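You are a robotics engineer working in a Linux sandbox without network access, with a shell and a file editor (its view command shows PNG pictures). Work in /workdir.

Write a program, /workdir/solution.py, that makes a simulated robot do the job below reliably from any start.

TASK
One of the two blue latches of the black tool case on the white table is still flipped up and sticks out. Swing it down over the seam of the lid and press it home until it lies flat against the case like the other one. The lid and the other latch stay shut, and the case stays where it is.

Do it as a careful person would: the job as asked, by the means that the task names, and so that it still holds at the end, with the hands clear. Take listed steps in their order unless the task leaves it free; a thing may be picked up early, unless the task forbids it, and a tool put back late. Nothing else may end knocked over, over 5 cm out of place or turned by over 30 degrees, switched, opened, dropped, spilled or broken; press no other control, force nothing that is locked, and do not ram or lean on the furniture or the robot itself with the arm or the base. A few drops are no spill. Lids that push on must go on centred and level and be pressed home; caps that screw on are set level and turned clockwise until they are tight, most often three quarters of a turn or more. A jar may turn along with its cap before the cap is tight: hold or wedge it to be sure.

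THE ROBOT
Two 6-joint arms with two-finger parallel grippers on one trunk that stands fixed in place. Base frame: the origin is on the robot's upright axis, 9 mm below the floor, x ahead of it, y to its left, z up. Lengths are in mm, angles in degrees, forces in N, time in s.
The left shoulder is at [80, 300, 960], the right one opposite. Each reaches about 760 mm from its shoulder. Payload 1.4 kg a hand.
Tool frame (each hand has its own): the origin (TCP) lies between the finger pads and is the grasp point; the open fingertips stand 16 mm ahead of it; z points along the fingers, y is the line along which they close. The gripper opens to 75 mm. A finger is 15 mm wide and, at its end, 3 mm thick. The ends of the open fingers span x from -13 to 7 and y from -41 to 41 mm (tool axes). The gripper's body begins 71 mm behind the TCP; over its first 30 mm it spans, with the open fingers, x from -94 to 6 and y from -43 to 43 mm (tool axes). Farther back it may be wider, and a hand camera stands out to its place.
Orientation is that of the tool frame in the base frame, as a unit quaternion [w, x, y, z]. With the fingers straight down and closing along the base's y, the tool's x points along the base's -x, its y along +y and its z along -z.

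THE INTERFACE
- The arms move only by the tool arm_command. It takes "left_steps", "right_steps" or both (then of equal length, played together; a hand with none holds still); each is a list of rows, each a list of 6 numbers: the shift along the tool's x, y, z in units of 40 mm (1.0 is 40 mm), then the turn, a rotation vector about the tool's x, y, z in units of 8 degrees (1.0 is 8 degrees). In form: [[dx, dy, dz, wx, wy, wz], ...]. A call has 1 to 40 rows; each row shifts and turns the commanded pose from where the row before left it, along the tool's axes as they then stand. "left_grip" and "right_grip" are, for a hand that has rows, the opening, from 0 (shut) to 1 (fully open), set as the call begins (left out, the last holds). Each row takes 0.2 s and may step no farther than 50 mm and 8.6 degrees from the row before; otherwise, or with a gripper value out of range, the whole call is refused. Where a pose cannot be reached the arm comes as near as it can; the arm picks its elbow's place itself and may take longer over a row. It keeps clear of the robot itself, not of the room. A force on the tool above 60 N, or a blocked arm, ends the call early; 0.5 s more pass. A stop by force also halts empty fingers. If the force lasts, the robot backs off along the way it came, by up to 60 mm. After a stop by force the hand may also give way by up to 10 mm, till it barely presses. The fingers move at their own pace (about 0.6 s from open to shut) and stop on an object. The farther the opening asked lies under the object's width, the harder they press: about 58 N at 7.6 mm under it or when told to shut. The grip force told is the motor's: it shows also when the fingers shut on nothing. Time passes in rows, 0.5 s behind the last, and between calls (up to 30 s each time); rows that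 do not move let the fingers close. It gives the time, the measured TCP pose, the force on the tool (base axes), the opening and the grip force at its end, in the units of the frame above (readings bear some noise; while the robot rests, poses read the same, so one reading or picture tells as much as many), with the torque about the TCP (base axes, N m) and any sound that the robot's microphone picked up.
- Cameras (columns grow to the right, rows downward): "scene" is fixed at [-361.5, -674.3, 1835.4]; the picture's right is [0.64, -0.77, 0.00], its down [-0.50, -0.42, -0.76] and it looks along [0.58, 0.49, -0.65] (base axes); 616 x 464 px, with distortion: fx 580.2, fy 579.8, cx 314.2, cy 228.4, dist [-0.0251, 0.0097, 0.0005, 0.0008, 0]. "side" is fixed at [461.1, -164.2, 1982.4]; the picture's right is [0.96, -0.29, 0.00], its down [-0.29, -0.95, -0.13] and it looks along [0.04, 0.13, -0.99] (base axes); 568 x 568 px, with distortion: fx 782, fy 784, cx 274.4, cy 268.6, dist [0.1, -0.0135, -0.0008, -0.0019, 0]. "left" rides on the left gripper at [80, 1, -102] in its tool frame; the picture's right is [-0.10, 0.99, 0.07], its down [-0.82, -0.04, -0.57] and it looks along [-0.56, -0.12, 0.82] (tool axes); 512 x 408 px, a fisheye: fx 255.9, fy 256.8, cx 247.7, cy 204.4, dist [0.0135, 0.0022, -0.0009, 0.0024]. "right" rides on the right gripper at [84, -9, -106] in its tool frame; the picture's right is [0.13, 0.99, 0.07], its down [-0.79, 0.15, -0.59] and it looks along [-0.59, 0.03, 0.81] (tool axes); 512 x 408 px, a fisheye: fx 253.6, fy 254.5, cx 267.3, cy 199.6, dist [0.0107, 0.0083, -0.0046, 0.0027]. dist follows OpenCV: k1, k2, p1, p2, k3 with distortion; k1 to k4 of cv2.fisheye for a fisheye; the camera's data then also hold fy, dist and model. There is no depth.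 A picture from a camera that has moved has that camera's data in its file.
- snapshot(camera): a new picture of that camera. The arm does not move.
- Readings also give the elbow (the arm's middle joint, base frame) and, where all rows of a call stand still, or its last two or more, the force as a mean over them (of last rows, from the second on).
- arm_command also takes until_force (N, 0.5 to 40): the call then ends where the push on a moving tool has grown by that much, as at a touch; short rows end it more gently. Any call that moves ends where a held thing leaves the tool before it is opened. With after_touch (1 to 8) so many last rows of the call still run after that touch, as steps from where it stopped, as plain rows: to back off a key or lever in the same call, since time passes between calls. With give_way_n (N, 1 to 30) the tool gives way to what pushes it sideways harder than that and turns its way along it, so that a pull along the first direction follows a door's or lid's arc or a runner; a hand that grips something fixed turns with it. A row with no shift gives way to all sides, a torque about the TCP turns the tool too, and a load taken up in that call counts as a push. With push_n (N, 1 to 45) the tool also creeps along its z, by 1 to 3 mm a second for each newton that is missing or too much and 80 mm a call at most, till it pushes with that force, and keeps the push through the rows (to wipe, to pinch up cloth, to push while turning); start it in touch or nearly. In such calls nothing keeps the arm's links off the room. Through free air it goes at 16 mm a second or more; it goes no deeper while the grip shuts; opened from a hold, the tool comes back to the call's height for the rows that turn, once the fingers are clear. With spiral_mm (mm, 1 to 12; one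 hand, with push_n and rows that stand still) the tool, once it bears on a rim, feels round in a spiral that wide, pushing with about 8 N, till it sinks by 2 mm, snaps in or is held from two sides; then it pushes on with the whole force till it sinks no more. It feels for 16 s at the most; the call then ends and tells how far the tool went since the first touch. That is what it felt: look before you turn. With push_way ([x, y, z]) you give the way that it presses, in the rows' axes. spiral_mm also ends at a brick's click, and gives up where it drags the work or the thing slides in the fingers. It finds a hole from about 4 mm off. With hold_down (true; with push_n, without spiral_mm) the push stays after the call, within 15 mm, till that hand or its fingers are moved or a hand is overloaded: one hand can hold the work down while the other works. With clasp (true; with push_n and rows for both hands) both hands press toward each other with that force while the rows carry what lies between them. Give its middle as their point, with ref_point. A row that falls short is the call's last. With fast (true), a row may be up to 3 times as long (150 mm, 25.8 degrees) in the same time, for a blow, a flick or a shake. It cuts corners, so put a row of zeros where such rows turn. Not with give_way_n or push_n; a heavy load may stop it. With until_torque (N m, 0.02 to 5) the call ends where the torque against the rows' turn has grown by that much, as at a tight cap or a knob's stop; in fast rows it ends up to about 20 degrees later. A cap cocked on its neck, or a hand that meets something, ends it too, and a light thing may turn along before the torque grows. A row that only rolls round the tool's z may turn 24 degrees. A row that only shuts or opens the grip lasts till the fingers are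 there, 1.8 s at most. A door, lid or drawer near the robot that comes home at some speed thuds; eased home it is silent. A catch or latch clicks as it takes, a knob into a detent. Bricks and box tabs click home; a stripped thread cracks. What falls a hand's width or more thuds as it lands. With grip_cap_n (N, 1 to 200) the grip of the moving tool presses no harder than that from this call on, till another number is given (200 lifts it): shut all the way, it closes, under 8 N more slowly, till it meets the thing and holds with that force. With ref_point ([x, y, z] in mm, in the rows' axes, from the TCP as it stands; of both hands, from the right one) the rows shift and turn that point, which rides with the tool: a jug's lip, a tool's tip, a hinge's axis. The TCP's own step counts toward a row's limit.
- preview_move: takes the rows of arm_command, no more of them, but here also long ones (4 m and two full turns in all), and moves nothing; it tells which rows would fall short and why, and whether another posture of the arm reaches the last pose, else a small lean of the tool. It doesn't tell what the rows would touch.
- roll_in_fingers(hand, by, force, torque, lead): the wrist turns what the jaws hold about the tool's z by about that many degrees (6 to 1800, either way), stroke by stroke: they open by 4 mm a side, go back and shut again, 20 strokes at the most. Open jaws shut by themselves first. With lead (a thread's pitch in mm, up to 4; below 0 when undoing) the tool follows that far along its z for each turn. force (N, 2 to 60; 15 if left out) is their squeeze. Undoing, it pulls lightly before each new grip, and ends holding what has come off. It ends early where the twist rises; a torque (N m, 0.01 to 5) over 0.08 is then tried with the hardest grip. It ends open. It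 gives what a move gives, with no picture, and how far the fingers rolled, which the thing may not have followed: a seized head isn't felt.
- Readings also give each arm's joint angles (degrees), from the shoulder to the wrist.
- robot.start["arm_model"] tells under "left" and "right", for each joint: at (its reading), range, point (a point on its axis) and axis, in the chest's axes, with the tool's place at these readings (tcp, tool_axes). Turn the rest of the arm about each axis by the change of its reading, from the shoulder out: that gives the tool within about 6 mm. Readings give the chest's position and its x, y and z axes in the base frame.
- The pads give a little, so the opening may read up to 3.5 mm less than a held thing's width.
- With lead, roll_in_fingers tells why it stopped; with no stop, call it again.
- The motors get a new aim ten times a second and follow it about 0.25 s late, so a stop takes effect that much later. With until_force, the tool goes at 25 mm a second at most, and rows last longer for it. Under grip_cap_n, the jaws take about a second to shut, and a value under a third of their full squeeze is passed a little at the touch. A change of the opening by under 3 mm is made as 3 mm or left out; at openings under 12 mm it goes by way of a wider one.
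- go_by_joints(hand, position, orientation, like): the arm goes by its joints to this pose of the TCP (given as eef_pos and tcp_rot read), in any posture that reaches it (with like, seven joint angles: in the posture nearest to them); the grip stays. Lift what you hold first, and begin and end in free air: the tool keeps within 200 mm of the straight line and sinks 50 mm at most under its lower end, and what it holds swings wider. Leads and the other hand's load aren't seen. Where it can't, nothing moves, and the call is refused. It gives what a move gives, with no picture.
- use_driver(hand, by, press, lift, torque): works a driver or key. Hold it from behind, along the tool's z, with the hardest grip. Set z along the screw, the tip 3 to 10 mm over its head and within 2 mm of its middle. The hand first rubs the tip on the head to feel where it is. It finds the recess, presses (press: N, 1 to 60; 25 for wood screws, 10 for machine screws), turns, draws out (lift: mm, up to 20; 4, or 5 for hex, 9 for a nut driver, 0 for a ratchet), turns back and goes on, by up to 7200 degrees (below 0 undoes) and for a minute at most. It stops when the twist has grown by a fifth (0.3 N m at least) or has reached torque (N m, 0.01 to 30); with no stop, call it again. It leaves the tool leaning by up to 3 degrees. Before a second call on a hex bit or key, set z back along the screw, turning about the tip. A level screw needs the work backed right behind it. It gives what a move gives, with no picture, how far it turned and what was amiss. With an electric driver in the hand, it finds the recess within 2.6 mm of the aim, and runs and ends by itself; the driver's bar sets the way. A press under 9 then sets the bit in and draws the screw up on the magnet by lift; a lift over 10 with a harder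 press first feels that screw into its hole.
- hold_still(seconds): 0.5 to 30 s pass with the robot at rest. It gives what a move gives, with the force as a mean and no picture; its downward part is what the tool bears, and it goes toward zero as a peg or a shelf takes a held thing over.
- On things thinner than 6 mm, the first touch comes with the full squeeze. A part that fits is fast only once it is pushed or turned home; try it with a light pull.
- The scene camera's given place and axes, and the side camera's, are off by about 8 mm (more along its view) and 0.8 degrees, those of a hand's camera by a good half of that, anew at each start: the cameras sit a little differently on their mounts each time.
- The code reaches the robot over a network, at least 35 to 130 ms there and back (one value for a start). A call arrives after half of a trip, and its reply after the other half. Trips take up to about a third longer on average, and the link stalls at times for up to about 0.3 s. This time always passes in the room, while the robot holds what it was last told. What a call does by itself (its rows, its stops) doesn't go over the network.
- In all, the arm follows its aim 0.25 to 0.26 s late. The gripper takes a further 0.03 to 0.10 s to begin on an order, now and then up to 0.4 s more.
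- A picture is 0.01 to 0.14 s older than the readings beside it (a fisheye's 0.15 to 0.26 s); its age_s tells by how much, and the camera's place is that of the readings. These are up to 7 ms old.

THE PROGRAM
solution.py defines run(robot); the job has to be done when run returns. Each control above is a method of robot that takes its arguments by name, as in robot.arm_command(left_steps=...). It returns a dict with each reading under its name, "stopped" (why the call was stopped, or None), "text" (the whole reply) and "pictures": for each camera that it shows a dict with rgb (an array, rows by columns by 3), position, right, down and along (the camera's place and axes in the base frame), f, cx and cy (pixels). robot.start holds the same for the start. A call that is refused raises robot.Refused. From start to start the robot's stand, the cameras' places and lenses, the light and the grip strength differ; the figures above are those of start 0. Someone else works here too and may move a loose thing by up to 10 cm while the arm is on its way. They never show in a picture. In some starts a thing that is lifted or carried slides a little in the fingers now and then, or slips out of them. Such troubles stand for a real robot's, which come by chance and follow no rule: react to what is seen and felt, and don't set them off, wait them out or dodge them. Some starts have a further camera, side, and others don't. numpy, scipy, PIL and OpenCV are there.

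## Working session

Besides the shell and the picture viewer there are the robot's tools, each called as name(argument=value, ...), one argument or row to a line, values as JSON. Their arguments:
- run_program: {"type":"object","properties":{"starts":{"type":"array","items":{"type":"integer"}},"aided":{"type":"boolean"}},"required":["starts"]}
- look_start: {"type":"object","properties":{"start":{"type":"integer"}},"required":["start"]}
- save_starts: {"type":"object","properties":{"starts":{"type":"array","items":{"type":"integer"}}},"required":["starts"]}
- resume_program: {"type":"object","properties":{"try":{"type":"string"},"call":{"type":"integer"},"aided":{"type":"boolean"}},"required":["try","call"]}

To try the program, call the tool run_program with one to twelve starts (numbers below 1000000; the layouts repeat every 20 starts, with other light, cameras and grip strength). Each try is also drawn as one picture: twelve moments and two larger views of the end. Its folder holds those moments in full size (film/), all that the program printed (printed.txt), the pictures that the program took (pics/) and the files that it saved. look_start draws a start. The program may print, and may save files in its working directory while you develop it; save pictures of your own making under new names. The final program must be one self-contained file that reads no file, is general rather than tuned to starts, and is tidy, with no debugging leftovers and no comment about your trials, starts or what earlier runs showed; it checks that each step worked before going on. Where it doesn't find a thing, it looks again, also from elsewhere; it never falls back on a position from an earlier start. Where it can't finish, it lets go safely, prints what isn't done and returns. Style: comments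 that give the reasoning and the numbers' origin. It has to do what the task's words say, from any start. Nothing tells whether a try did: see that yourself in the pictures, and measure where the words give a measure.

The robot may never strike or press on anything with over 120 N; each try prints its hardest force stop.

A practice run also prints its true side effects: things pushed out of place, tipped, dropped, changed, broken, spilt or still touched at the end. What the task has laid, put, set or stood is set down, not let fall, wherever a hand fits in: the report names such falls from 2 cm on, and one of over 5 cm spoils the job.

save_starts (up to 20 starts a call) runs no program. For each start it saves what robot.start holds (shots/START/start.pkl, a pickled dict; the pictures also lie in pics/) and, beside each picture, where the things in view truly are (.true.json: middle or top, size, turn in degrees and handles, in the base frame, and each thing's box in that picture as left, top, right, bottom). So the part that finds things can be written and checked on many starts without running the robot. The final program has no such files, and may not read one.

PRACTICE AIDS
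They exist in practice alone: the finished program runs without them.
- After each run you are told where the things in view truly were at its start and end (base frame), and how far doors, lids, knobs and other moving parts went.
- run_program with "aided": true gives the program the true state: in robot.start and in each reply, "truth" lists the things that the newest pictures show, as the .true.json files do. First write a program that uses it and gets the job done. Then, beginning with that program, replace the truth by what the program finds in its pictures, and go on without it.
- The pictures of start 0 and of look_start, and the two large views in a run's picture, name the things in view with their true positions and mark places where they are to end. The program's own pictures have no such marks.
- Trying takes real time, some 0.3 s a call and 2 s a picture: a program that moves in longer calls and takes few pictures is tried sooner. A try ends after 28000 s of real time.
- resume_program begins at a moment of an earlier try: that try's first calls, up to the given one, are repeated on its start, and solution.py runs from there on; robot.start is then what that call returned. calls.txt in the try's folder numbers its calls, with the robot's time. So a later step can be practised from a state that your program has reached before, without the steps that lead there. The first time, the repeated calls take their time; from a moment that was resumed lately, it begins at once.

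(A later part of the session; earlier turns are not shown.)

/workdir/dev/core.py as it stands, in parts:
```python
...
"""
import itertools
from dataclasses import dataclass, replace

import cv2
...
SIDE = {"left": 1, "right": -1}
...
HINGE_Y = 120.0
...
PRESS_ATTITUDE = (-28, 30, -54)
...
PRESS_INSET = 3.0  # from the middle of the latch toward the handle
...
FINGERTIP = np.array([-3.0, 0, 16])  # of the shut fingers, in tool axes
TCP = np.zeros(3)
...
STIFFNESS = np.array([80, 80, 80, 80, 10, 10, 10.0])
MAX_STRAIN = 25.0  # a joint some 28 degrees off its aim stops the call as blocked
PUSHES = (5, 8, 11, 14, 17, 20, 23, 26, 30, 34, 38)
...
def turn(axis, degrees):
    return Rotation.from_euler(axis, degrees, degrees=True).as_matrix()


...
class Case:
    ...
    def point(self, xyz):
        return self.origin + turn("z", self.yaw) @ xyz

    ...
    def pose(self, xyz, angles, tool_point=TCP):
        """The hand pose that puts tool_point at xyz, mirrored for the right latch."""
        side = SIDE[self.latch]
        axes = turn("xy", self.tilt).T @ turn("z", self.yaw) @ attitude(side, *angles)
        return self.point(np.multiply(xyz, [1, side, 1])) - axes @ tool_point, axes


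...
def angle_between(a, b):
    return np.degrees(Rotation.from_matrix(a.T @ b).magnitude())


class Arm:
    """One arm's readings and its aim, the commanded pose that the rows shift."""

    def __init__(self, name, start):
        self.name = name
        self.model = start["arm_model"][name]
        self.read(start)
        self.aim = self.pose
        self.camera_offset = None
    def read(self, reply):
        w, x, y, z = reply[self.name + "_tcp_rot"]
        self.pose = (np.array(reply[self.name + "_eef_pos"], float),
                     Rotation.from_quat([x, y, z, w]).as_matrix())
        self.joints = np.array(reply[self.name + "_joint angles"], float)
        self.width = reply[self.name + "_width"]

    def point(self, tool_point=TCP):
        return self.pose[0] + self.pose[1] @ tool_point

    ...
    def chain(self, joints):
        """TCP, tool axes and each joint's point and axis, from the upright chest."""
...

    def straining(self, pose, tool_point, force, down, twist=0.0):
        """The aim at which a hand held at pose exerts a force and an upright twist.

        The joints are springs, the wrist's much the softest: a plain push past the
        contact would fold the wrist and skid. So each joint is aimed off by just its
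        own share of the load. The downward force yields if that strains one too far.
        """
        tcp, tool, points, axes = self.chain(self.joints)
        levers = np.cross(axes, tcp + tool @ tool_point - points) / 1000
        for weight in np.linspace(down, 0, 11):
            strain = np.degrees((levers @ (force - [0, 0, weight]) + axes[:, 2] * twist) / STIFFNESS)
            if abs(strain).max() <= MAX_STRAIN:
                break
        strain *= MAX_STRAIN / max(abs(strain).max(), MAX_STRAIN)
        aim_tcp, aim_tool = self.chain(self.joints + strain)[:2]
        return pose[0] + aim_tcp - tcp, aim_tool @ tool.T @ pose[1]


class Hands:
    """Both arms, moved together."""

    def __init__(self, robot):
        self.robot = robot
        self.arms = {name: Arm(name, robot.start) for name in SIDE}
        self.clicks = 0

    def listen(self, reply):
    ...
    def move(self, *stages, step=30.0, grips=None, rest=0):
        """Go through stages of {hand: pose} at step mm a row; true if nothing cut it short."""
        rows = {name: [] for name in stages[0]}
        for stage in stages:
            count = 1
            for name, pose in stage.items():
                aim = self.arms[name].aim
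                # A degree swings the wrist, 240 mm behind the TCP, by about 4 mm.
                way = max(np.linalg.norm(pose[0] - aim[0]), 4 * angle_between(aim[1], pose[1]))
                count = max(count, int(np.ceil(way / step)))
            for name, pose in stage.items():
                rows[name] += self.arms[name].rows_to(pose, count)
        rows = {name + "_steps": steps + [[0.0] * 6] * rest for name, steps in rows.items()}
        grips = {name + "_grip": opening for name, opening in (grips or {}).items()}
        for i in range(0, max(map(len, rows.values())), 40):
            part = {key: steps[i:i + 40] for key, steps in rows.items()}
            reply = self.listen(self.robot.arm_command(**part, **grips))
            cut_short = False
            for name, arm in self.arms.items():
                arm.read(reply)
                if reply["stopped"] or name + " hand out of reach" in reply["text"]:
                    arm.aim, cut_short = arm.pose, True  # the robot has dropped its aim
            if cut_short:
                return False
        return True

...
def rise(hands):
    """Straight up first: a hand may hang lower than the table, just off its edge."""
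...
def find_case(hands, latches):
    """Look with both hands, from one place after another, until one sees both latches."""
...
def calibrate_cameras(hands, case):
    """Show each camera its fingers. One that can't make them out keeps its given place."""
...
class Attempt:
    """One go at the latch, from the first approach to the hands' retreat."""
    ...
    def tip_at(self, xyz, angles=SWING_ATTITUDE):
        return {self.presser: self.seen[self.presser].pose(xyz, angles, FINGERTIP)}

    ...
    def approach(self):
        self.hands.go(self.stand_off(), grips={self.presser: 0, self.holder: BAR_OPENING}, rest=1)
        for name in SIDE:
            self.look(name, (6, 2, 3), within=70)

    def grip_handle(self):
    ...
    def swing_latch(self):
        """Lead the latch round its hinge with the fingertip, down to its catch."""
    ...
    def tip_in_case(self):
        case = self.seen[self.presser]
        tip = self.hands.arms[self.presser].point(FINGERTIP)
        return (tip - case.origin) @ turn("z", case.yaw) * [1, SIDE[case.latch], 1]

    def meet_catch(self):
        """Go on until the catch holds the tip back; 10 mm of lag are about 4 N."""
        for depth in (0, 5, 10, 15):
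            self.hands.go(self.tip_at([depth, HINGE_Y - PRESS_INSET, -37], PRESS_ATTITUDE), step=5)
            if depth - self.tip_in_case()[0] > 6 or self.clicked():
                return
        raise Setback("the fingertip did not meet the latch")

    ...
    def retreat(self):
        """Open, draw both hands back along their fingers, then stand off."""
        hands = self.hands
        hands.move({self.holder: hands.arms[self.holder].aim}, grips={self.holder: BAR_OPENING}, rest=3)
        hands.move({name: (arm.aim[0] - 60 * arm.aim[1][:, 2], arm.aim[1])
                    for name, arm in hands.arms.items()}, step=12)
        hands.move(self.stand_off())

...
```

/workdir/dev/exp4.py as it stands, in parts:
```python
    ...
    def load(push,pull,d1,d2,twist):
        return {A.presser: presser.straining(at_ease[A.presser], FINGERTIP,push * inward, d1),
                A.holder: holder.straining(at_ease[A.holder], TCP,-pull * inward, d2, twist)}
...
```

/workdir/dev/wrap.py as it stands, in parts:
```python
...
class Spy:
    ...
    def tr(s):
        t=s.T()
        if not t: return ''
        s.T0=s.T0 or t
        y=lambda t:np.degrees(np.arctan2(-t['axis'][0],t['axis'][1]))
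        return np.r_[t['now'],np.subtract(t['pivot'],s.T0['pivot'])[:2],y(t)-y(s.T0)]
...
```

```bash
cd /workdir && for s in 38 29 36; do echo == $s; head -22 runs/017_start$s/printed.txt | cut -c1-260; done
```

```text
== 38
found left [ -1.3  -7.3 -10.6] yaw -4.5 ang 81.1 tilt [-0.8 -0.3] mis 0.62
cam [-0.8  1.7 -0.9]
cam [-4.1 -2.1  3. ]
  swing_latch tip [ -9.1 117.7 -34.2] [-5.4  3.  -1.1] hold [-26.4  40.2 -42.8] [ 1.3  0.9 -0.1] 13.7 [5. 0. 0. 0.]  0
  meet_catch tip [ -7.7 115.  -36. ] [-8.2  3.1  0.6] hold [-26.4  40.2 -42.8] [1.2 1.  0. ] 13.7 [4.9 0.  0.  0. ]  1
PARAM 0.06 1 3 0.5 1
   17 [ -5.2 117.3 -42.3] [-14.4   0.6  15.5] [-33.7  43.4 -49. ] [14.3 -0.6  5.9] [ 0.2  0.1 -0.5] 13.7 [ 0.   0.  -0.6] 
   20 [ -3.6 117.7 -43.5] [-15.9  -0.6  18.6] [-36.7  43.2 -51.8] [22.4  0.7  7.5] [-0.   0.2 -0.7] 13.7 [-1.   0.  -0.6] 
   23 [ -4.  118.4 -50.7] [-23.2   0.9  20.4] [-38.9  43.9 -52. ] [25.7  2.7  5.1] [ 0.1  0.2 -0.9] 13.7 [-1.   0.  -1.7] click
   26 [ -3.6 119.4 -52. ] [-24.    0.5  25.1] [-40.1  44.6 -51.8] [27.5  0.5  3.3] [ 0.2  0.2 -0.9] 13.7 [-1.   0.  -2.3] 
   30 [  6.8 137.4 -54.3] [-28.6   4.6  27.8] [-43.3  43.8 -50.4] [28.8 -0.6  2.5] [ 0.9  0.1 -1.7] 14.8 [ 9.  -7.  -9.8] 
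  !! ramp ['stopped in row 1 (left hand): the force on the tool passed its limit at 107 N (the readings are from after the stop); the commanded pose is now the measured one']
   rel [ -1.5 121.3 -63.6] [-2.9  0.4 -0.7] [-30.5  42.6 -41.1] [-7.1 -1.6 -1.9] [ 1.5 -0.5 -0.4] 14.1 [10.  -4.  -6.9] 
found left [ -2.8   0.1 -20.3] yaw -11.6 ang 6.2 tilt [0.7 1.5] mis 0.49
  swing_latch tip [ -6.5 115.3 -37.7] [ 1.4 -0.3  1. ] hold [-28.6  47.  -40. ] [-0.1 -0.4 -0.3] 14.1 [-0.  5.  0. -4.]  3
  meet_catch tip [ -6.2 114.1 -37.9] [-4.6  2.3  2.1] hold [-28.6  47.  -40. ] [-0.4 -0.4 -0.2] 14.1 [-0.  5. -1. -4.]  4
PARAM 0.025 1 3 0.5 1
   17 [ -3.9 115.8 -43.4] [-13.3   1.1  16. ] [-34.7  44.3 -48.2] [19.3  1.7  4.5] [ 0.6  0.1 -0.8] 14.1 [-1. -1.  0.] 
   20 [ -4.6 114.9 -44.6] [-17.1   1.6  19.4] [-36.8  43.3 -49.2] [25.1  2.7  4.3] [ 0.7  0.1 -0.8] 14.1 [-2. -2.  0.] 
  !! ramp ['stopped in row 3 (right hand): the arm was blocked; the commanded pose is now the measured one']
   rel [ -7.4 110.  -41.6] [-8.   1.8  1. ] [-28.9  43.8 -40.2] [-5.9 -1.8 -0.5] [ 0.9 -0.4 -0.4] 14.1 [ 0.  -4.  -1.1] 
found left [-0.3 -5.2 -7.9] yaw -9.9 ang -1.4 tilt [-0.9 -0.7] mis 0.52
== 29
found left [-14.8 -10.8   8.9] yaw -9.8 ang 78.6 tilt [-3.7 -0.2] mis 0.49
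cam [-4.6 -1.9 13.3]
cam [-1.7  2.3  1.3]
  swing_latch tip [-11.  119.2 -35.3] [-7.   3.7  0.1] hold [-27.5  42.5 -41.3] [-0.6  0.4  0.6] 13.8 [5.1 0.  1.  0. ]  0
  meet_catch tip [ -9.5 113.5 -39.3] [-14.5   6.   -0.3] hold [-27.5  42.4 -41.3] [0.2 0.8 0.3] 13.8 [4.9 0.  1.  0. ]  1
PARAM 0.06 1 3 0.5 1
   17 [ -8.1 117.7 -47.5] [-11.4   0.2  16.5] [-34.2  48.9 -48. ] [14.9 -0.1  5. ] [ 0.2 -0.3 -0.6] 13.8 [0. 0. 0.] 
   20 [ -6.4 120.  -49.9] [-17.9   2.3  20.1] [-36.7  49.5 -51.2] [18.4 -2.4  3.4] [ 0.8 -0.5 -0.3] 13.8 [0. 0. 0.] click
   23 [ -6.6 120.3 -51.4] [-18.9   0.6  23. ] [-37.5  50.7 -51.1] [26.1  0.8  4.8] [ 0.3 -0.2 -0.7] 13.8 [0. 0. 0.] 
   26 [ -7.2 120.8 -58.6] [-24.1   2.4  25.2] [-38.5  51.6 -50. ] [26.  -0.2  2.7] [ 0.4 -0.2 -0.7] 13.8 [ 0.   0.  -0.6] 
  !! ramp ['stopped in row 4 (right hand): the arm was blocked; the commanded pose is now the measured one']
   rel [ -8.9 113.8 -47.2] [-9.4  4.2  3.8] [-27.6  44.9 -41.3] [6.6 2.9 0.7] [ 0.2 -0.1 -0.3] 13.8 [ 3.   1.  -1.7] 
found left [ -5.6 -15.3  -3.3] yaw -11.8 ang -0.9 tilt [-3.6  0.5] mis 0.47
  swing_latch tip [ -7.7 126.3 -44.6] [3.5 0.2 4.8] hold [-31.6  45.9 -37.5] [-0.4 -1.  -0.2] 13.8 [-0.   3.   2.  -1.7]  3
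  meet_catch tip [ -5.8 126.5 -43.7] [-10.3   4.5   2. ] hold [-31.6  45.9 -37.5] [-0.3 -0.5  0.8] 13.8 [-0.   3.   2.  -1.7]  4
  meet_catch tip [ -3.7 122.7 -43.1] [-9.6  3.6  1.8] hold [-31.6  45.9 -37.5] [ 0.  -0.6  0.2] 13.8 [-0.   3.   2.  -1.7]  5
PARAM 0.025 1 3 0.5 1
   17 [ -4.  122.8 -49.2] [-13.5   0.5  17. ] [-40.1  48.9 -44.7] [22.5  0.6  2. ] [ 0.3 -0.3 -0.1] 13.5 [0. 0. 0.] 
   20 [ -6.1 123.5 -50.9] [-15.8  -0.7  21.7] [-44.8  49.6 -45.6] [21.4  0.5  4. ] [ 0.3 -0.5 -0.2] 13.8 [-2.   0.  -1.7] 
  !! ramp ['stopped in row 3 (right hand): the held thing left the tool; the commanded pose is now the measured one']
   rel [-12.5 113.6 -57.1] [ 0.4  0.6 -2.6] [-42.3  46.5 -51. ] [-2.5 -1.6  0.3] [0.  0.1 0. ] 0.0 [55.  25.  -9.9] 
found left [ -6.7 -17.9   0.6] yaw -20.4 ang -3.3 tilt [-3.7  1.1] mis 0.44
== 36
found left [-10.4 -15.8  16.4] yaw -7.2 ang 78.1 tilt [-2.5  1.3] mis 0.40
cam [0.4 4.6 3.3]
cam [-5.2 -1.   0.1]
  swing_latch tip [ -9.  118.7 -33.3] [-3.4  2.8 -0.5] hold [-28.3  40.1 -42.9] [ 0.2  0.3 -0.5] 13.7 [5.1 1.  0.  0. ]  0
  meet_catch tip [ -7.1 117.  -38.8] [-12.8   4.7   0.1] hold [-28.3  40.1 -42.9] [1.  0.2 0.2] 13.7 [4.9 1.  0.  0. ]  1
PARAM 0.06 1 3 0.5 1
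   17 [ -6.2 120.4 -48. ] [-14.4   1.1  15.5] [-36.3  48.6 -50.3] [18.9  2.4  2.2] [ 0.3  0.  -0.4] 13.7 [0. 0. 0.] 
   20 [ -5.5 120.6 -49.5] [-17.    0.2  20.2] [-37.9  49.6 -52.2] [22.3  3.9  2.7] [ 0.4 -0.1 -0.6] 13.7 [-1.  0.  0.] 
   23 [ -5.7 121.3 -53.1] [-16.9   1.6  22.2] [-38.9  51.1 -51.8] [26.9  4.   5.2] [ 0.3 -0.1 -0.8] 13.7 [-1.  0.  0.] 
   26 [ -4.6 124.4 -59.3] [-17.7  -0.3  24.9] [-39.4  52.1 -50.7] [26.3  2.7 -0.7] [ 0.8 -0.6 -0.8] 13.7 [-1.  0.  0.] click
  !! ramp ['stopped in row 4 (left hand): the arm was blocked; the commanded pose is now the measured one']
   rel [ -5.7 117.6 -46.7] [-6.8  3.5  6.6] [-28.7  45.7 -43. ] [-2.2  0.4  0.2] [ 0.5 -0.6 -0.2] 13.7 [ 2.   2.  -1.8] 
found left [-10.7 -12.8  11.5] yaw -8.6 ang 0.1 tilt [-2.4  1.9] mis 0.38
  swing_latch tip [ -7.6 121.8 -46. ] [2.4 0.  5.1] hold [-27.4  44.5 -44. ] [-2.8 -0.9 -1.2] 15.5 [-0.   3.   1.  -1.2]  3
  meet_catch tip [ -7.1 122.8 -46.3] [-10.6   5.4   1.9] hold [-27.4  44.5 -44. ] [-2.6 -0.4 -1. ] 15.5 [-0.   3.   1.  -1.2]  4
PARAM 0.025 1 3 0.5 1
   17 [ -5.8 128.4 -53.8] [-17.1   3.5  20.4] [-33.2  49.4 -51.2] [16.4  1.6  3.6] [ 0.7 -0.5 -0.6] 14.8 [ 1. -1.  0.] 
   20 [ -5.9 129.3 -55.8] [-20.5   4.3  21.7] [-35.2  50.7 -53.1] [24.7  2.6  4.6] [ 0.6 -0.3 -0.7] 14.8 [ 1. -1.  0.] 
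   23 [ -6.4 129.9 -62. ] [-17.6   2.3  25.4] [-36.1  51.6 -52.6] [26.8  3.4  1.7] [ 0.8 -0.5 -0.7] 14.8 [ 1. -1.  0.] 
   26 [ -6.2 130.4 -63.6] [-24.    5.7  28. ] [-36.4  52.3 -51.5] [31.5  3.4  1.5] [ 0.6 -0.5 -0.8] 14.8 [ 1. -1.  0.] 
  !! ramp ['stopped in row 4 (left hand): the arm was blocked; the commanded pose is now the measured one']
   rel [ -9.8 130.2 -72.4] [0.2 0.9 4.8] [-26.2  44.6 -43.9] [ 3.8  0.9 -3. ] [ 0.6 -0.7 -0.1] 14.4 [ 2.   0.  -0.6] 
```

View /workdir/runs/017_start38/film.png

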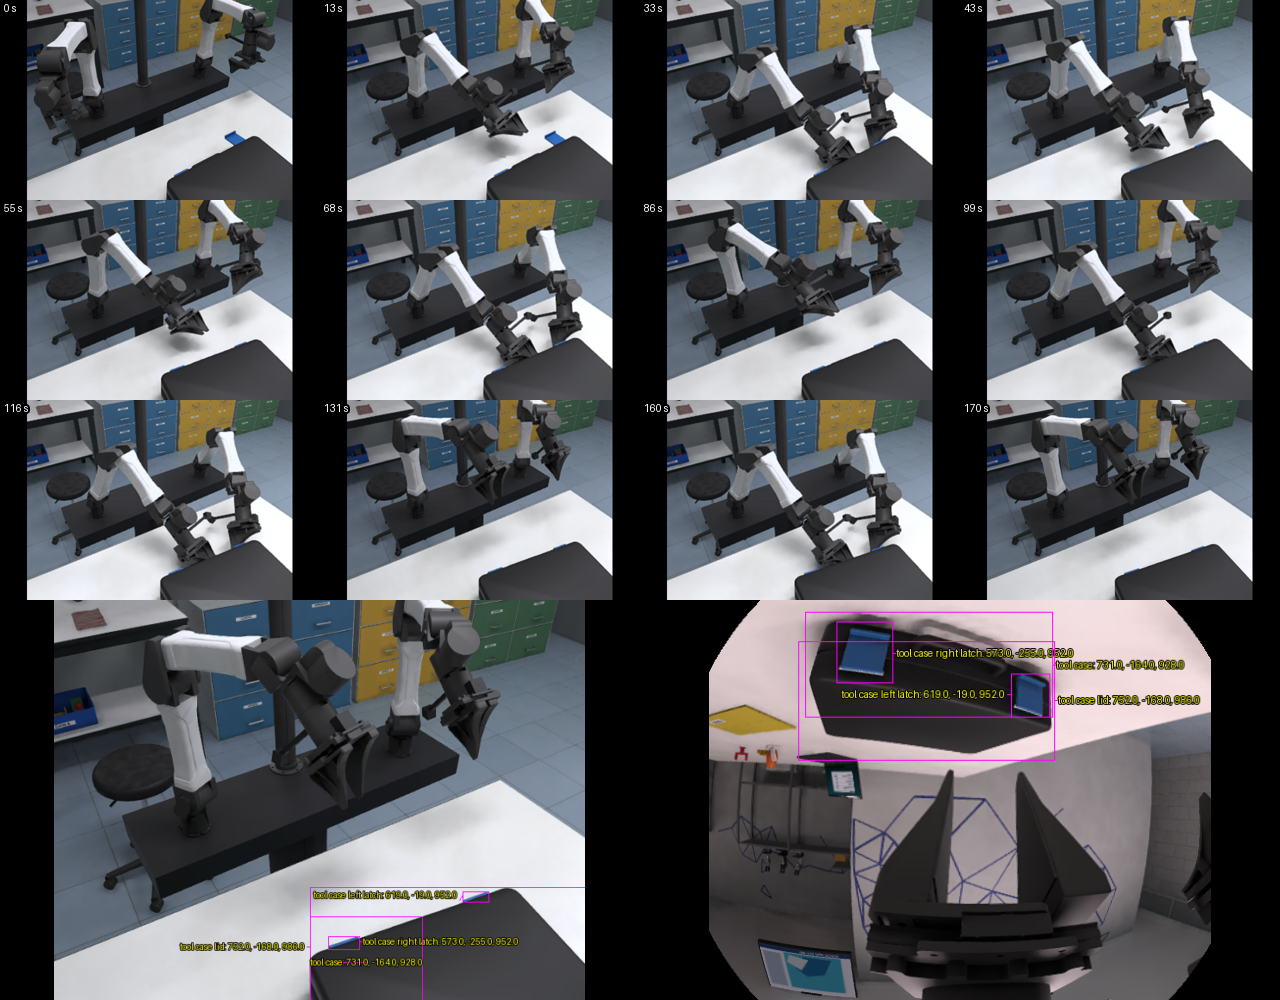

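```bash
cd /workdir && cat > dev/t5.py <<'E'
import sys,pickle,glob,numpy as np
sys.path.insert(0,'dev')
from core import *
np.set_printoptions(precision=1,suppress=True,linewidth=250)
def strain(arm,pt,F,tw=0):
    tcp,tool,points,axes=arm.chain(arm.joints)
    lev=np.cross(axes,tcp+tool@pt-points)/1000
    s=np.degrees((lev@F+axes[:,2]*tw)/STIFFNESS)
    t2,R2=arm.chain(arm.joints+s)[:2]
    return s[[0,1,3,4,5,6]],round(np.linalg.norm(t2-tcp)),round(angle_between(tool,R2))
for s,yaw in((36,-6),(29,-7.5),(38,-3.5)):
    L,st,S=pickle.load(open('runs/017_start%d/log.pkl'%s,'rb'))
    k=[i for i,r in enumerate(L) if r['stopped']][0]
    l,r=Arm('left',st),Arm('right',st);l.read(L[k-1]);r.read(L[k-1])
    print(s,L[k]['stopped'],l.joints,r.joints,np.array(L[10]['left_joint angles']),np.array(L[10]['right_joint angles']))
    u=turn('z',yaw)
    for F in[(1,0,0),(0,1,0),(0,0,-1)]: print('  unit*10',F,strain(l,FINGERTIP,10*u@F)[0],strain(r,TCP,10*u@F)[0])
    print('  twist 1',strain(r,TCP,np.zeros(3),1)[0])
    for P,D in[(23,23),(26,26),(30,30),(20,26),(23,30)]: print('  L',P,D,*strain(l,FINGERTIP,u@[P,0,-D]))
    for P,D in[(17,10),(20,11),(20,5),(23,0),(27,0)]: print('  R',P,D,*strain(r,TCP,u@[-P,0,-D],.06*(P+3)))
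E
python3 dev/t5.py
```

```text
36 stopped in row 4 (left hand): the arm was blocked; the commanded pose is now the measured one [25.2 42.5  0.  81.  -3.4 83.3 47.4] [ 18.8  25.    0.  110.6 -13.5  88.6 101.9] [25.5 41.6  0.  77.6  1.4 81.7 46.9] [ 17.9  24.7   0.  109.5 -12.7  90.7 102.6]
  unit*10 (1, 0, 0) [-1.9 -0.3 -1.6 -8.1  5.7  0.1] [-2.  -0.1 -1.6 -6.2  6.   1.4]
  unit*10 (0, 1, 0) [-4.2  0.1  0.6  2.8  8.8 -1.7] [ 3.5 -0.  -0.8 -2.9 -7.6  0.1]
  unit*10 (0, 0, -1) [ 0.   4.4  3.2 11.7  1.5 -1.6] [ 0.   3.8  3.  11.9  1.4 -2.1]
  twist 1 [ 0.7  0.   0.  -0.  -4.9 -3. ]
  L 23 23 [-4.3  9.6  3.6  8.2 16.6 -3.3] 186 29
  L 26 26 [-4.8 10.8  4.1  9.2 18.8 -3.7] 209 33
  L 30 30 [-5.6 12.5  4.7 10.7 21.6 -4.3] 239 38
  L 20 26 [-3.7 11.   5.  14.1 15.3 -3.8] 221 35
  L 23 30 [-4.3 12.7  5.8 16.3 17.6 -4.4] 253 40
  R 17 10 [  4.2   4.    5.8  22.5 -14.7  -8.2] 190 37
  R 20 11 [  4.9   4.4   6.6  25.5 -17.2  -9.3] 213 42
  R 20 5 [  4.9   2.1   4.8  18.4 -18.1  -8.1] 166 34
  R 23 0 [  5.6   0.2   3.8  14.3 -21.5  -8. ] 150 33
  R 27 0 [  6.6   0.2   4.4  16.8 -25.1  -9.3] 174 38
29 stopped in row 4 (right hand): the arm was blocked; the commanded pose is now the measured one [21.9 47.3  0.  73.   1.6 78.9 44. ] [ 19.8  30.9   0.  103.3 -10.9  90.  105.5] [22.2 46.8  0.  69.2  6.5 77.  43.2] [ 19.2  30.7   0.  101.7  -9.5  92.4 106.5]
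  unit*10 (1, 0, 0) [-1.6 -0.3 -1.6 -8.6  5.4  0.2] [-2.2 -0.1 -1.6 -6.2  6.2  1.5]
  unit*10 (0, 1, 0) [-4.4  0.1  0.4  2.2  8.9 -1.8] [ 3.6 -0.1 -0.8 -3.2 -7.5  0. ]
  unit*10 (0, 0, -1) [ 0.   4.5  3.1 11.1  1.9 -1.6] [ 0.   4.   3.  11.9  1.3 -2. ]
  twist 1 [ 0.7  0.  -0.  -0.  -4.8 -3.1]
  L 23 23 [-3.7  9.6  3.6  5.7 16.9 -3.2] 179 27
  L 26 26 [-4.1 10.9  4.   6.5 19.1 -3.6] 201 31
  L 30 30 [-4.8 12.5  4.6  7.5 22.  -4.2] 230 35
  L 20 26 [-3.2 11.1  5.  11.7 15.8 -3.7] 215 33
  L 23 30 [-3.7 12.8  5.7 13.5 18.2 -4.3] 246 38
  R 17 10 [  4.6   4.3   5.7  22.4 -14.9  -8.4] 196 38
  R 20 11 [  5.3   4.7   6.5  25.5 -17.5  -9.6] 220 43
  R 20 5 [  5.3   2.3   4.7  18.4 -18.3  -8.4] 172 35
  R 23 0 [  6.1   0.3   3.7  14.3 -21.7  -8.4] 156 33
  R 27 0 [  7.2   0.4   4.3  16.8 -25.3  -9.7] 181 39
38 stopped in row 1 (left hand): the force on the tool passed its limit at 107 N (the readings are from after the stop); the commanded pose is now the measured one [23.  37.3  0.  90.3 -7.8 86.9 49.8] [ 18.3  29.    0.  107.8  -8.5  86.1 105.6] [24.  35.8  0.  88.  -3.1 81.9 48.8] [ 18.4  30.    0.  105.8 -10.5  89.7 103.3]
  unit*10 (1, 0, 0) [-1.8 -0.3 -1.7 -8.1  5.4  0.3] [-1.8 -0.3 -1.8 -7.3  5.7  1.7]
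  unit*10 (0, 1, 0) [-4.1  0.1  0.6  2.9  9.1 -1.7] [ 3.5 -0.1 -0.7 -2.9 -7.8 -0.1]
  unit*10 (0, 0, -1) [ 0.   4.3  3.1 11.9  1.2 -1.6] [ 0.   3.8  2.9 11.1  1.9 -1.9]
  twist 1 [ 0.7  0.   0.   0.  -4.5 -3.5]
  L 23 23 [-4.   9.2  3.3  8.8 15.  -3.1] 175 28
  L 26 26 [-4.6 10.4  3.8  9.9 17.  -3.5] 197 32
  L 30 30 [-5.3 12.   4.3 11.5 19.6 -4. ] 226 37
  L 20 26 [-3.5 10.6  4.8 14.8 13.8 -3.6] 212 34
  L 23 30 [-4.  12.2  5.5 17.1 15.9 -4.2] 242 40
  R 17 10 [  4.    4.3   6.   23.5 -13.2  -9. ] 193 38
  R 20 11 [  4.6   4.8   6.8  26.8 -15.5 -10.3] 217 43
  R 20 5 [  4.6   2.5   5.1  20.2 -16.7  -9.2] 171 35
  R 23 0 [  5.3   0.7   4.2  16.8 -20.1  -9.4] 155 33
  R 27 0 [  6.2   0.8   4.9  19.8 -23.5 -10.9] 180 39
```

```bash
cd /workdir && cat > dev/t6.py <<'E'
import sys,pickle,glob,numpy as np
sys.path.insert(0,'dev')
from core import *
np.set_printoptions(precision=2,suppress=True,linewidth=250)
for s in(36,38,29):
    L,st,S=pickle.load(open('runs/015_start%d/log.pkl'%s,'rb'))
    print(st['arm_model']['left']['axis'])
    for n in SIDE:
        a=Arm(n,st);E=[]
        for r in L:
            a.read(r);t,R=a.chain(a.joints)[:2];E.append(np.r_[t+r['chest position']-a.pose[0],angle_between(R,a.pose[1])])
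        print(n,np.mean(E,0),np.std(E,0))
    for n in SIDE:
      a=Arm(n,st);a.read(L[10]);q0=a.joints
      for r in L[10:20]:
        a.read(r);t,R,P,A=a.chain(a.joints)
        tau=-(np.cross(A,t-P)/1000@r[n+'_ft_force']+A@r[n+'_ft_torque'])
        print(n,(a.joints-q0)[[0,1,3,4,5,6]],tau[[0,1,3,4,5,6]])
E
python3 dev/t6.py
```

```text
[[0.0, 0.0, -1.0], [-0.0051, 1.0, 0.0], [0.0, 0.0, 0.0], [-0.0051, 1.0, 0.0], [-0.0051, 1.0, 0.0], [1.0, 0.0051, 0.0056], [-0.0056, -0.0003, 1.0]]
left [0.08 0.06 0.24 0.09] [0.21 0.23 0.31 0.04]
right [0.03 0.08 0.07 0.1 ] [0.23 0.25 0.36 0.03]
left [0. 0. 0. 0. 0. 0.] [-0.66  0.43 -1.43 -1.12  0.43  0.11]
left [ 0.3 -0.5  2.8 -4.2  0.6  0.5] [-0.97  3.36  2.01  0.77  0.54 -0.13]
left [ 0.2 -0.4  2.8 -4.1  0.9  0.5] [-1.96  4.76  2.44  0.89  0.95 -0.3 ]
left [ 0.2 -0.3  2.8 -3.9  1.1  0.5] [-3.05  6.73  3.16  1.01  1.53 -0.46]
left [ 0.1 -0.2  3.2 -4.6  1.2  0.6] [-3.61  9.41  4.75  1.66  1.65 -0.55]
left [ 0.1 -0.1  3.3 -4.5  1.3  0.7] [-5.09  9.45  3.18  0.62  2.56 -0.57]
left [ 0.  -0.1  3.7 -5.2  1.3  0.7] [-5.61 12.05  5.48  1.8   2.6  -0.75]
left [-0.2  0.3  3.6 -5.4  1.5  0.7] [-5.77 12.84  5.48  1.69  2.95 -0.71]
left [ 0.4 -1.1  4.2 -5.5  1.1  0.6] [-0.53 -0.42 -2.15 -1.29  0.45  0.11]
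left [ 0.4 -1.1  4.2 -5.5  1.   0.6] [-0.6  -0.08 -1.48 -0.93  0.43  0.03]
right [0. 0. 0. 0. 0. 0.] [-0.33  0.21  0.19  0.15  0.17  0.03]
right [ 0.3  0.1  0.1  0.  -0.2  0. ] [ 0.19  1.31  2.48  1.19 -0.15 -0.23]
right [ 0.4  0.2  0.1  0.1 -0.4  0. ] [ 0.99  0.99  3.34  1.61 -0.51 -0.39]
right [ 0.5  0.2  0.2  0.4 -0.5  0. ] [ 2.38  1.63  4.75  2.16 -0.98 -0.49]
right [ 0.6  0.3  0.3  0.4 -0.7  0. ] [ 1.82  2.18  5.51  2.57 -0.83 -0.71]
right [ 0.7  0.4  0.8  0.  -0.9  0. ] [ 2.58  3.16  6.06  3.08 -1.   -0.8 ]
right [ 0.8  0.4  0.9  0.  -1.1  0. ] [ 3.64  3.1   7.74  3.79 -1.56 -1.03]
right [ 0.9  0.4  0.9  0.  -1.2  0.1] [ 4.32  3.49  8.51  4.12 -1.94 -1.08]
right [ 0.1 -0.8  1.6 -1.   0.   0. ] [-0.46  0.91 -1.46 -0.27  0.25  0.1 ]
right [ 0.1 -0.8  1.5 -1.   0.   0. ] [-0.39 -0.31 -1.9  -0.88  0.29  0.19]
[[0.0, 0.0, -1.0], [0.0062, 1.0, 0.0], [0.0, 0.0, 0.0], [0.0062, 1.0, 0.0], [0.0062, 1.0, 0.0], [1.0, -0.0062, -0.0001], [0.0001, 0.0082, 1.0]]
left [-0.13  0.08  0.22  0.09] [0.27 0.27 0.32 0.04]
right [-0.27 -0.12 -0.11  0.1 ] [0.23 0.33 0.33 0.03]
left [0. 0. 0. 0. 0. 0.] [-0.43  0.36 -2.05 -1.32  0.47  0.17]
left [ 0.1  0.1  0.7 -1.5  0.7  0.4] [-0.58  3.39  2.21  0.93  0.34 -0.19]
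left [ 0.2  0.1  1.  -1.9  1.   0.6] [-2.47  4.66  2.19  0.81  1.13 -0.23]
left [ 0.2  0.2  1.1 -2.1  1.3  0.6] [-2.33  5.85  2.33  0.82  1.31 -0.27]
left [ 0.2  0.3  1.1 -2.1  1.5  0.6] [-3.36  6.9   1.91  0.44  1.78 -0.32]
left [ 0.1  0.4  1.1 -2.2  1.6  0.7] [-4.46  8.64  2.74  0.71  2.24 -0.44]
left [ 0.1  0.6  1.3 -2.6  1.7  0.7] [-5.23 10.89  4.16  1.38  2.6  -0.65]
left [-0.1  1.3  1.1 -2.9  2.1  0.7] [-6.08 11.92  4.26  1.4   2.93 -0.64]
left [ 0.1 -0.2  1.6 -3.3  1.   0.4] [-0.32  0.26 -1.07 -0.62  0.28  0.08]
left [ 0.1 -0.2  1.6 -3.3  1.1  0.4] [-0.73  0.7  -0.79 -0.51  0.41  0.09]
right [0. 0. 0. 0. 0. 0.] [ 0.07 -0.26  0.23  0.23 -0.   -0.05]
right [ 0.3  0.   0.   0.2 -0.1 -0.3] [ 0.68  0.95  2.12  0.93 -0.33 -0.32]
right [ 0.2  0.   0.   0.4 -0.4 -0.4] [ 0.15  1.89  2.13  0.94 -0.1  -0.33]
right [ 0.2  0.   0.1  0.8 -0.4 -0.5] [ 1.9   3.07  4.46  2.11 -0.64 -0.54]
right [ 0.2  0.   0.1  1.1 -0.5 -0.7] [ 3.17  3.12  4.93  2.45 -1.15 -0.67]
right [ 0.3  0.   0.6  1.  -0.7 -0.7] [ 2.77  3.85  6.57  3.23 -1.23 -0.75]
right [ 0.2 -0.1  0.7  1.3 -0.9 -0.7] [ 3.82  4.97  7.85  3.86 -1.43 -0.99]
right [ 0.3 -0.3  1.   1.5 -1.1 -0.2] [ 5.28  4.44  9.53  4.62 -2.14 -1.38]
right [-0.2 -0.6  0.8  0.3 -0.6  2.5] [-0.79  0.28 -1.37 -0.42  0.51 -0.32]
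right [-0.3 -0.6  0.9  0.3 -0.8  2.9] [ 0.42 -0.29 -0.16 -0.06 -0.15 -0.01]
[[0.0, 0.0, -1.0], [0.0049, 1.0, 0.0], [0.0, 0.0, 0.0], [0.0049, 1.0, 0.0], [0.0049, 1.0, 0.0], [1.0, -0.0049, -0.0008], [0.0008, 0.009, 1.0]]
left [ 0.03 -0.04  0.12  0.09] [0.24 0.22 0.35 0.04]
right [ 0.05 -0.09  0.07  0.11] [0.21 0.25 0.36 0.04]
left [0. 0. 0. 0. 0. 0.] [-0.89 -0.5  -3.07 -2.12  0.77  0.22]
left [ 0.1 -0.1  1.8 -3.2 -0.1  0.3] [-1.38  3.85  2.98  1.36  0.47 -0.25]
left [ 0.  -0.2  2.2 -3.5  0.1  0.5] [-2.09  4.32  0.36 -0.49  1.51 -0.13]
left [ 0.1 -0.1  2.5 -4.   0.3  0.4] [-2.06  6.49  2.91  0.84  1.35 -0.34]
left [ 0.  -0.1  2.9 -4.4  0.5  0.5] [-3.23  7.58  2.33  0.32  1.99 -0.31]
left [ 0.  -0.1  2.9 -4.3  0.7  0.6] [-4.42  9.81  3.71  0.87  2.43 -0.57]
left [ 0.   0.3  3.1 -5.1  0.9  0.7] [-4.37 10.92  4.03  0.92  2.75 -0.56]
left [ 0.2 -1.   3.5 -4.5  0.7  0.8] [-0.08  0.5  -0.06 -0.13  0.18 -0.06]
left [ 0.1 -0.9  3.5 -4.3  0.8  0.7] [-0.84 -0.71 -1.63 -1.    0.44 -0.02]
left [ -1.2 -12.4  17.7  -5.5   0.1  -0.1] [ 0.17 -0.47  1.01  0.69 -0.35 -0.1 ]
right [0. 0. 0. 0. 0. 0.] [-0.4  -0.51 -0.62 -0.21  0.15  0.08]
right [ 0.2  0.1  0.   0.1 -0.2  0. ] [ 0.38  0.4   1.21  0.52 -0.2  -0.03]
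right [ 0.3  0.2  0.1  0.2 -0.3  0. ] [ 1.56  1.9   3.    1.41 -0.55 -0.28]
right [ 0.4  0.2  0.3  0.2 -0.5 -0.1] [ 2.38  2.33  4.35  2.09 -0.84 -0.44]
right [ 0.5  0.3  0.4  0.1 -0.6 -0.2] [ 3.05  3.62  5.8   2.7  -0.96 -0.59]
right [ 0.6  0.3  0.8 -0.1 -0.8 -0.3] [ 3.62  3.06  6.3   3.14 -1.3  -0.77]
right [ 0.6  0.3  1.2 -0.4 -1.  -0.4] [ 4.45  3.56  7.59  3.74 -1.57 -0.93]
right [-0.1 -0.6  1.1 -0.5 -0.2  0.3] [ 0.03  0.35 -1.6  -0.6   0.14  0.06]
right [ 0.  -0.6  0.6  0.2 -0.1  0.4] [-0.14 -0.54 -1.62 -0.79  0.14  0.14]
right [  0.1 -12.5  11.3   1.1  -0.1   0.4] [ 0.72 -0.35  1.27  0.67 -0.35 -0.16]
```

```bash
cd /workdir && cp dev/core.py dev/core_v2.py && python3 - <<'E'
s=open('dev/core.py').read()
def rep(a,b):
    global s
    assert s.count(a)==1,a
    s=s.replace(a,b)
a=s.index("    def straining(");b=s.index("class Hands:")
s=s[:a]+'''    def straining(self, pose, tool_point, force, down, torque=np.zeros(3)):
        """The aim at which a hand held at pose exerts a level force, a downward one and a torque.

        The joints are springs, the wrist's much the softest: a plain push past the
        contact would fold the wrist and skid. So each joint is aimed off by just its
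        own share of the load. The downward force yields if that strains one too far.
        """
        tcp, tool, points, axes = self.chain(self.joints)
        way_back = np.r_[pose[0] - self.pose[0], Rotation.from_matrix(pose[1] @ self.pose[1].T).as_rotvec()]
        slack = np.linalg.lstsq(np.c_[np.cross(axes, tcp - points), axes].T, way_back, rcond=None)[0]
        levers = np.cross(axes, tcp + tool @ tool_point - points) / 1000
        for weight in np.linspace(down, 0, 21):
            load = levers @ (force - [0, 0, weight]) + axes @ torque
            strain = np.degrees(slack + load / STIFFNESS)
            excess = max(abs(strain / MAX_STRAIN).max(), 1)
            if excess == 1:
                break
        self.dbg = (weight, strain[[0,1,3,4,5,6]] / excess)
        aim_tcp, aim_tool = self.chain(self.joints + strain / excess)[:2]
        return self.pose[0] + aim_tcp - tcp, aim_tool @ tool.T @ self.pose[1]


'''+s[b:]
rep("MAX_STRAIN = 25.0  # a joint some 28 degrees off its aim stops the call as blocked","MAX_STRAIN = np.array([11, 11, 11, 11, 25, 25, 25.0])  # a tenth more stops a call as blocked")
rep('''                if reply["stopped"] or name + " hand out of reach" in reply["text"]:''','''                if reply["stopped"] or fell_short(reply, name):''')
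rep('''class Arm:''','''def fell_short(reply, name):
    """Whether a pose was out of that hand's reach by more than the work can bear."""
    lines = [line for line in reply["text"].splitlines() if name + " hand out of reach" in line]
    gaps = re.findall(r"short by ([\\d.]+) mm and ([\\d.]+) degrees", " ".join(lines))
    return any(float(mm) > 5 or float(degrees) > 5 for mm, degrees in gaps)


class Arm:''')
rep("import itertools\n","import itertools\nimport re\n")
open('dev/core.py','w').write(s)
E
cat > dev/exp4.py <<'E'

def ramp(A,tw,roll,dn,hr,hd,bias):
    hands=A.hands;spy=hands.robot
    presser, holder = hands.arms[A.presser], hands.arms[A.holder]
    inward = turn("z", bias+np.mean([case.yaw for case in A.seen.values()]))[:, 0]
    at_ease = {A.holder: holder.pose}
    t0=spy.tr();p0=A.tip_in_case();h0=holder.point()
    print('PARAM',tw,roll,dn,hr,hd,bias)
    def load(push,pull,d1,d2):
        T=np.array([0,0,min(tw*push,.6)])-min(roll*push,1.5)*holder.pose[1][:,2]
        return {A.presser: presser.straining(at_ease[A.presser], FINGERTIP,push * inward, d1),
                A.holder: holder.straining(at_ease[A.holder], TCP,-pull * inward, d2, T)}
    def show(tag):
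        r=spy.r;c=A.seen[A.holder];I=lambda v:np.round(v).astype(int)
        print('  ',tag,I(A.tip_in_case()-p0),I(r['left_ft_force']),I((holder.point()-h0)@turn('z',c.yaw)),I(r['right_ft_force']),np.array(r['right_ft_torque']),holder.width,I([presser.dbg[0],holder.dbg[0]]),'case',(spy.tr()-t0)[1:],r.get('heard',''))
    for push in (8,14,18,22,25,28):
        x, _, z = A.tip_in_case()
        at_ease.update(A.tip_at([x, HINGE_Y - PRESS_INSET, z], PRESS_ATTITUDE))
        if not hands.move(load(push,push*hr,dn*push,hd*push),step=12): break
        if push>15: show(push)
        d=spy.tr()-t0
        if abs(d[3])>1.5 or abs(d[1])>5: break
    hands.move(at_ease,step=30);show('rel')
def run(robot):
    hands = Hands(robot)
    rise(hands)
    case=find_case(hands,list(SIDE));calibrate_cameras(hands,case)
    for p in PARAMS:
        A=Attempt(hands,case);A.approach();A.grip_handle();A.swing_latch();A.meet_catch()
        ramp(A,*p);A.retreat()
        for arm in hands.arms.values():
            if np.linalg.norm(arm.aim[0]-arm.pose[0])>7 or angle_between(arm.aim[1],arm.pose[1])>2: arm.aim=arm.pose;print('resync')
        case=find_case(hands,['left'])
PARAMS=[(0.025,.06,1,.8,.5,0),(0.025,.06,1,.65,.5,0),(0.025,.06,1,.95,.5,0),(0.025,.06,1.2,.8,.5,0),(0.025,0,1,.8,.5,0)]
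VERB=0
E
cat dev/core.py dev/exp4.py dev/wrap.py > solution.py
```

```text
(no output)
```

run_program(
  starts=[38,29],
  aided=true,
)

```text
start 38: the program ran to its end; ended at 201 s after 153 calls; force stops 0; side effects: none; picture: runs/018_start38/film.png
truly, at the start (base frame, mm): tool case left latch middle [577.0, 7.0, 976.0], turned to 80.0 degrees (shut 0.0, open 80.0); tool case right latch middle [591.0, -234.0, 952.0], turned to -0.0 degrees (shut 0.0, open 80.0)
truly, at the end (base frame, mm): tool case left latch middle [617.0, -12.0, 952.0], turned to -0.0 degrees (shut 0.0, open 80.0); tool case right latch middle [564.0, -246.0, 952.0], turned to -0.0 degrees (shut 0.0, open 80.0); tool case lid middle [745.0, -164.0, 986.0], turned to -0.0 degrees (shut 0.0, open 60.0); tool case middle [725.0, -159.0, 928.0], turned -103.0 degrees
truly, parts that move: tool case left latch turns from 0 (shut) to 80 (open) degrees: 80 at the start, -0 to 80 on the way, -0 at the end; tool case right latch turns from 0 (shut) to 80 (open) degrees: -0 at the start, -0 to -0 on the way, -0 at the end; tool case lid turns from 0 (shut) to 60 (open) degrees: -0 at the start, -0 to -0 on the way, -0 at the end
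 1.1] hold [-25.8  40.3 -39.6] [2.5 1.1 0.1] 13.7 [-0.   5.  -7.  -3.4]  7
  meet_catch tip [ -3.2 115.7 -31.1] [-11.3   4.4  -2.1] hold [-25.7  40.2 -39.6] [1.4 0.4 0. ] 13.7 [-0.   5.  -7.  -3.4]  8
  meet_catch tip [ -2.1 113.3 -31.4] [-7.4  3.6 -0.4] hold [-25.8  40.3 -39.6] [ 2.2 -0.1  0.4] 13.7 [-0.   5.  -7.  -3.4]  9
PARAM 0.025 0.06 1 0.95 0.5 0
   18 [  1   6 -13] [-13  -1  16] [ -9   2 -10] [12 -4  7] [ 0.8 -0.  -0.8] 14.1 [18  9] case [ 0.   0.  -0.1] 
  !! ramp ['stopped in row 4 (right hand): the arm was blocked; the commanded pose is now the measured one']
   rel [ 1  2 -9] [-1  1  2] [ 0  0 -1] [1 1 0] [ 0.3 -0.3 -0.1] 13.7 [22 10] case [ 2.  -1.  -0.6] 
resync
resync
found left [-0.2 -6.1 -9.2] yaw -8.7 ang -0.0 tilt [-0.7 -0.5] mis 0.59
  swing_latch tip [ -7.  116.9 -35.4] [ 3.9 -1.8  0. ] hold [-25.7  41.4 -40.2] [0.2 0.  0.1] 13.7 [-0.  7. -7. -4.]  11
  meet_catch tip [ -3.7 116.  -28.5] [-5.6  2.5 -0.6] hold [-25.7  41.4 -40.2] [-0.5 -0.5  0.4] 13.7 [-0.  7. -8. -4.]  12
  meet_catch tip [ -3.  115.1 -30.1] [-7.7  2.8  0.2] hold [-25.7  41.4 -40.2] [ 0.6 -0.7 -0.2] 13.7 [-0.  7. -7. -4.]  13
PARAM 0.025 0.06 1.2 0.8 0.5 0
   18 [  0  11 -16] [-13   1  20] [-8  2 -8] [15 -2  6] [ 0.6  0.1 -0.7] 13.7 [22  9] case [ 0. -1.  0.] 
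   22 [  0  12 -23] [-17   2  23] [ -9   2 -10] [20 -1  8] [ 0.8  0.3 -0.9] 14.1 [25 11] case [ 0. -1.  0.] 
  !! ramp ['stopped in row 2 (right hand): the arm was blocked; the commanded pose is now the measured one']
   rel [  2   4 -13] [-9  4  3] [ 2 -3 -1] [2 0 0] [ 0.5 -0.5 -0.1] 13.7 [26 11] case [ 5.  -6.  -1.1] 
resync
resync
found left [-1.7 -4.7 -8.3] yaw -9.6 ang -0.9 tilt [-0.9 -0.5] mis 0.53
  swing_latch tip [ -6.1 115.7 -34.8] [ 8.9 -3.9 -0.9] hold [-25.8  43.5 -40.5] [-0.2 -1.1  0.2] 13.7 [ -0.   12.  -14.   -5.2]  15
  meet_catch tip [ -3.1 115.6 -28.6] [-5.   2.5 -0.3] hold [-25.8  43.5 -40.5] [ 0.  -0.4  0.1] 13.7 [ -0.   12.  -14.   -5.2]  16
  meet_catch tip [ -2.4 113.6 -29.4] [-7.2  3.2 -0.5] hold [-25.8  43.5 -40.5] [-0.4 -0.9 -0.1] 13.7 [ -0.   12.  -14.   -5.2]  17
PARAM 0.025 0 1 0.8 0.5 0
   18 [  1   8 -16] [-14   2  17] [-6  1 -7] [13 -3  7] [ 0.1 -0.1 -0.1] 13.7 [18  9] case [ 0.   0.  -0.6] 
   22 [  5   9 -17] [-19   4  18] [ -8   1 -10] [16 -3  8] [ 0.2 -0.1 -0.7] 14.1 [22 11] case [ 4.  -1.  -2.9] 
   rel [ 3  2 -3] [-9  3 -2] [-3 -3  0] [-11  -2   0] [ 0.6 -0.3 -0.4] 13.7 [22 11] case [ 4.  -4.  -5.3] 
found left [ -1.   -6.3 -11.3] yaw -15.2 ang 0.3 tilt [-0.6 -0.1] mis 0.47

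start 29: the program ran to its end; ended at 203 s after 147 calls; force stops 0; side effects: none; picture: runs/018_start29/film.png
truly, at the start (base frame, mm): tool case left latch middle [619.0, 5.0, 964.0], turned to 80.0 degrees (shut 0.0, open 80.0); tool case right latch middle [618.0, -236.0, 939.0], turned to -0.0 degrees (shut 0.0, open 80.0)
truly, at the end (base frame, mm): tool case left latch middle [641.0, -13.0, 939.0], turned to -0.0 degrees (shut 0.0, open 80.0); tool case right latch middle [570.0, -242.0, 939.0], turned to -0.0 degrees (shut 0.0, open 80.0); tool case lid middle [757.0, -174.0, 974.0], turned to -0.0 degrees (shut 0.0, open 60.0); tool case middle [737.0, -168.0, 916.0], turned -107.0 degrees
truly, parts that move: tool case left latch turns from 0 (shut) to 80 (open) degrees: 80 at the start, -0 to 80 on the way, -0 at the end; tool case right latch turns from 0 (shut) to 80 (open) degrees: -0 at the start, -0 to -0 on the way, -0 at the end; tool case lid turns from 0 (shut) to 60 (open) degrees: -0 at the start, -0 to -0 on the way, -0 at the end
40.5 -40.1] [4.6 2.1 0.3] 13.8 [-0.   3.   0.  -1.7]  7
PARAM 0.025 0.06 1 0.95 0.5 0
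   18 [ -1   4 -16] [-16   3  14] [-11   8 -10] [19 -2  5] [ 0.8 -0.2 -0.5] 13.8 [18  9] case [-1.  0.  0.] 
   22 [ -1   4 -18] [-16   2  20] [-12   9 -11] [20 -2  6] [ 1.  -0.4 -0.8] 13.8 [22  9] case [-1.  0.  0.] 
   25 [ -1   5 -21] [-22   3  23] [-13  10 -10] [22 -5  4] [ 1.1 -0.3 -0.6] 14.1 [25  8] case [-1.  0.  0.] 
   28 [  0   4 -22] [-22   3  25] [-13  11 -10] [26 -4  2] [ 1.1 -0.4 -0.7] 14.1 [25  6] case [-1.  0.  0.] 
   rel [-3 -4 -3] [-6  2 -1] [-6 -1  0] [-6 -4  0] [ 0.2 -0.3 -0.1] 13.8 [25  6] case [-1.  -2.  -2.9] 
found left [ -5.8 -14.9   3.9] yaw -13.5 ang -2.5 tilt [-3.9  0.5] mis 0.47
  swing_latch tip [ -7.2 114.9 -35. ] [12.5 -2.7  0.2] hold [-26.9  41.1 -40.5] [7.1 1.6 1. ] 13.8 [-0.   2.  -2.  -4.6]  9
  meet_catch tip [ -6.7 113.7 -27.5] [-10.5   3.6  -0.4] hold [-26.9  41.1 -40.5] [ 5.8  2.2 -0.1] 13.8 [-0.   2.  -3.  -4.6]  10
PARAM 0.025 0.06 1.2 0.8 0.5 0
   18 [ -1  12 -23] [-15   5  20] [-9  7 -8] [16 -1  6] [ 0.9 -0.3 -0.5] 13.8 [22  9] case [0. 0. 0.] 
   22 [ -2  13 -26] [-16   4  25] [-11   8 -11] [21 -1  7] [ 0.9 -0.3 -0.5] 14.1 [25 10] case [0. 0. 0.] 
   25 [ -1  14 -30] [-23   6  23] [-12   8 -11] [25 -1  5] [ 0.9 -0.3 -0.6] 14.1 [26  9] case [0. 0. 0.] 
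   28 [ -1  14 -30] [-24   6  25] [-13   9 -11] [20 -5  3] [ 1.  -0.5 -0.8] 14.1 [25  8] case [0. 0. 0.] 
   rel [-3 -1 -9] [-12   4   0] [-7 -6 -1] [-10  -6   1] [ 0.2 -0.3  0. ] 13.8 [25  8] case [-3.  -7.  -2.2] 
found left [-2.3  7.5  9.2] yaw -14.6 ang 5.0 tilt [-1.6  4.5] mis 0.45
  swing_latch tip [ -7.9 114.7 -35. ] [ 6.9 -2.  -0.2] hold [-26.3  38.8 -41.3] [ 6.9  2.4 -0.2] 13.8 [ -0.   -2.  -10.   -6.9]  12
  meet_catch tip [ -7.2 114.1 -29.2] [-10.5   4.5  -0.3] hold [-26.3  38.8 -41.3] [ 5.7  3.1 -0.2] 13.8 [ -0.   -2.  -10.   -6.9]  13
PARAM 0.025 0 1 0.8 0.5 0
   18 [ -1   3 -16] [-14   4  16] [-10   5  -9] [17 -2  5] [ 0.1 -0.3  0. ] 13.8 [18  9] case [-1.  0.  0.] 
   22 [ -1   3 -18] [-15   4  20] [-12   6 -11] [16 -4  6] [ 0.2 -0.2 -0.2] 13.8 [22 11] case [-1.  0.  0.] 
   25 [ -1   2 -19] [-18   3  22] [-13   7 -11] [23 -3  7] [ 0.  -0.2 -0.1] 13.8 [25 11] case [-1.  0.  0.] 
   28 [ -1   3 -19] [-22   5  23] [-13   8 -11] [24 -2  7] [ 0.1 -0.1 -0.3] 13.8 [25 10] case [-1.  0.  0.] 
   rel [-3 -3 -3] [-12   4  -1] [-7 -3 -1] [-10  -4   1] [ 0.5 -0.3 -0.1] 13.8 [25 10] case [-1.  -5.  -4.2] 
found left [-2.1  6.6 10.6] yaw -18.9 ang 3.1 tilt [-1.5  4.3] mis 0.44
```

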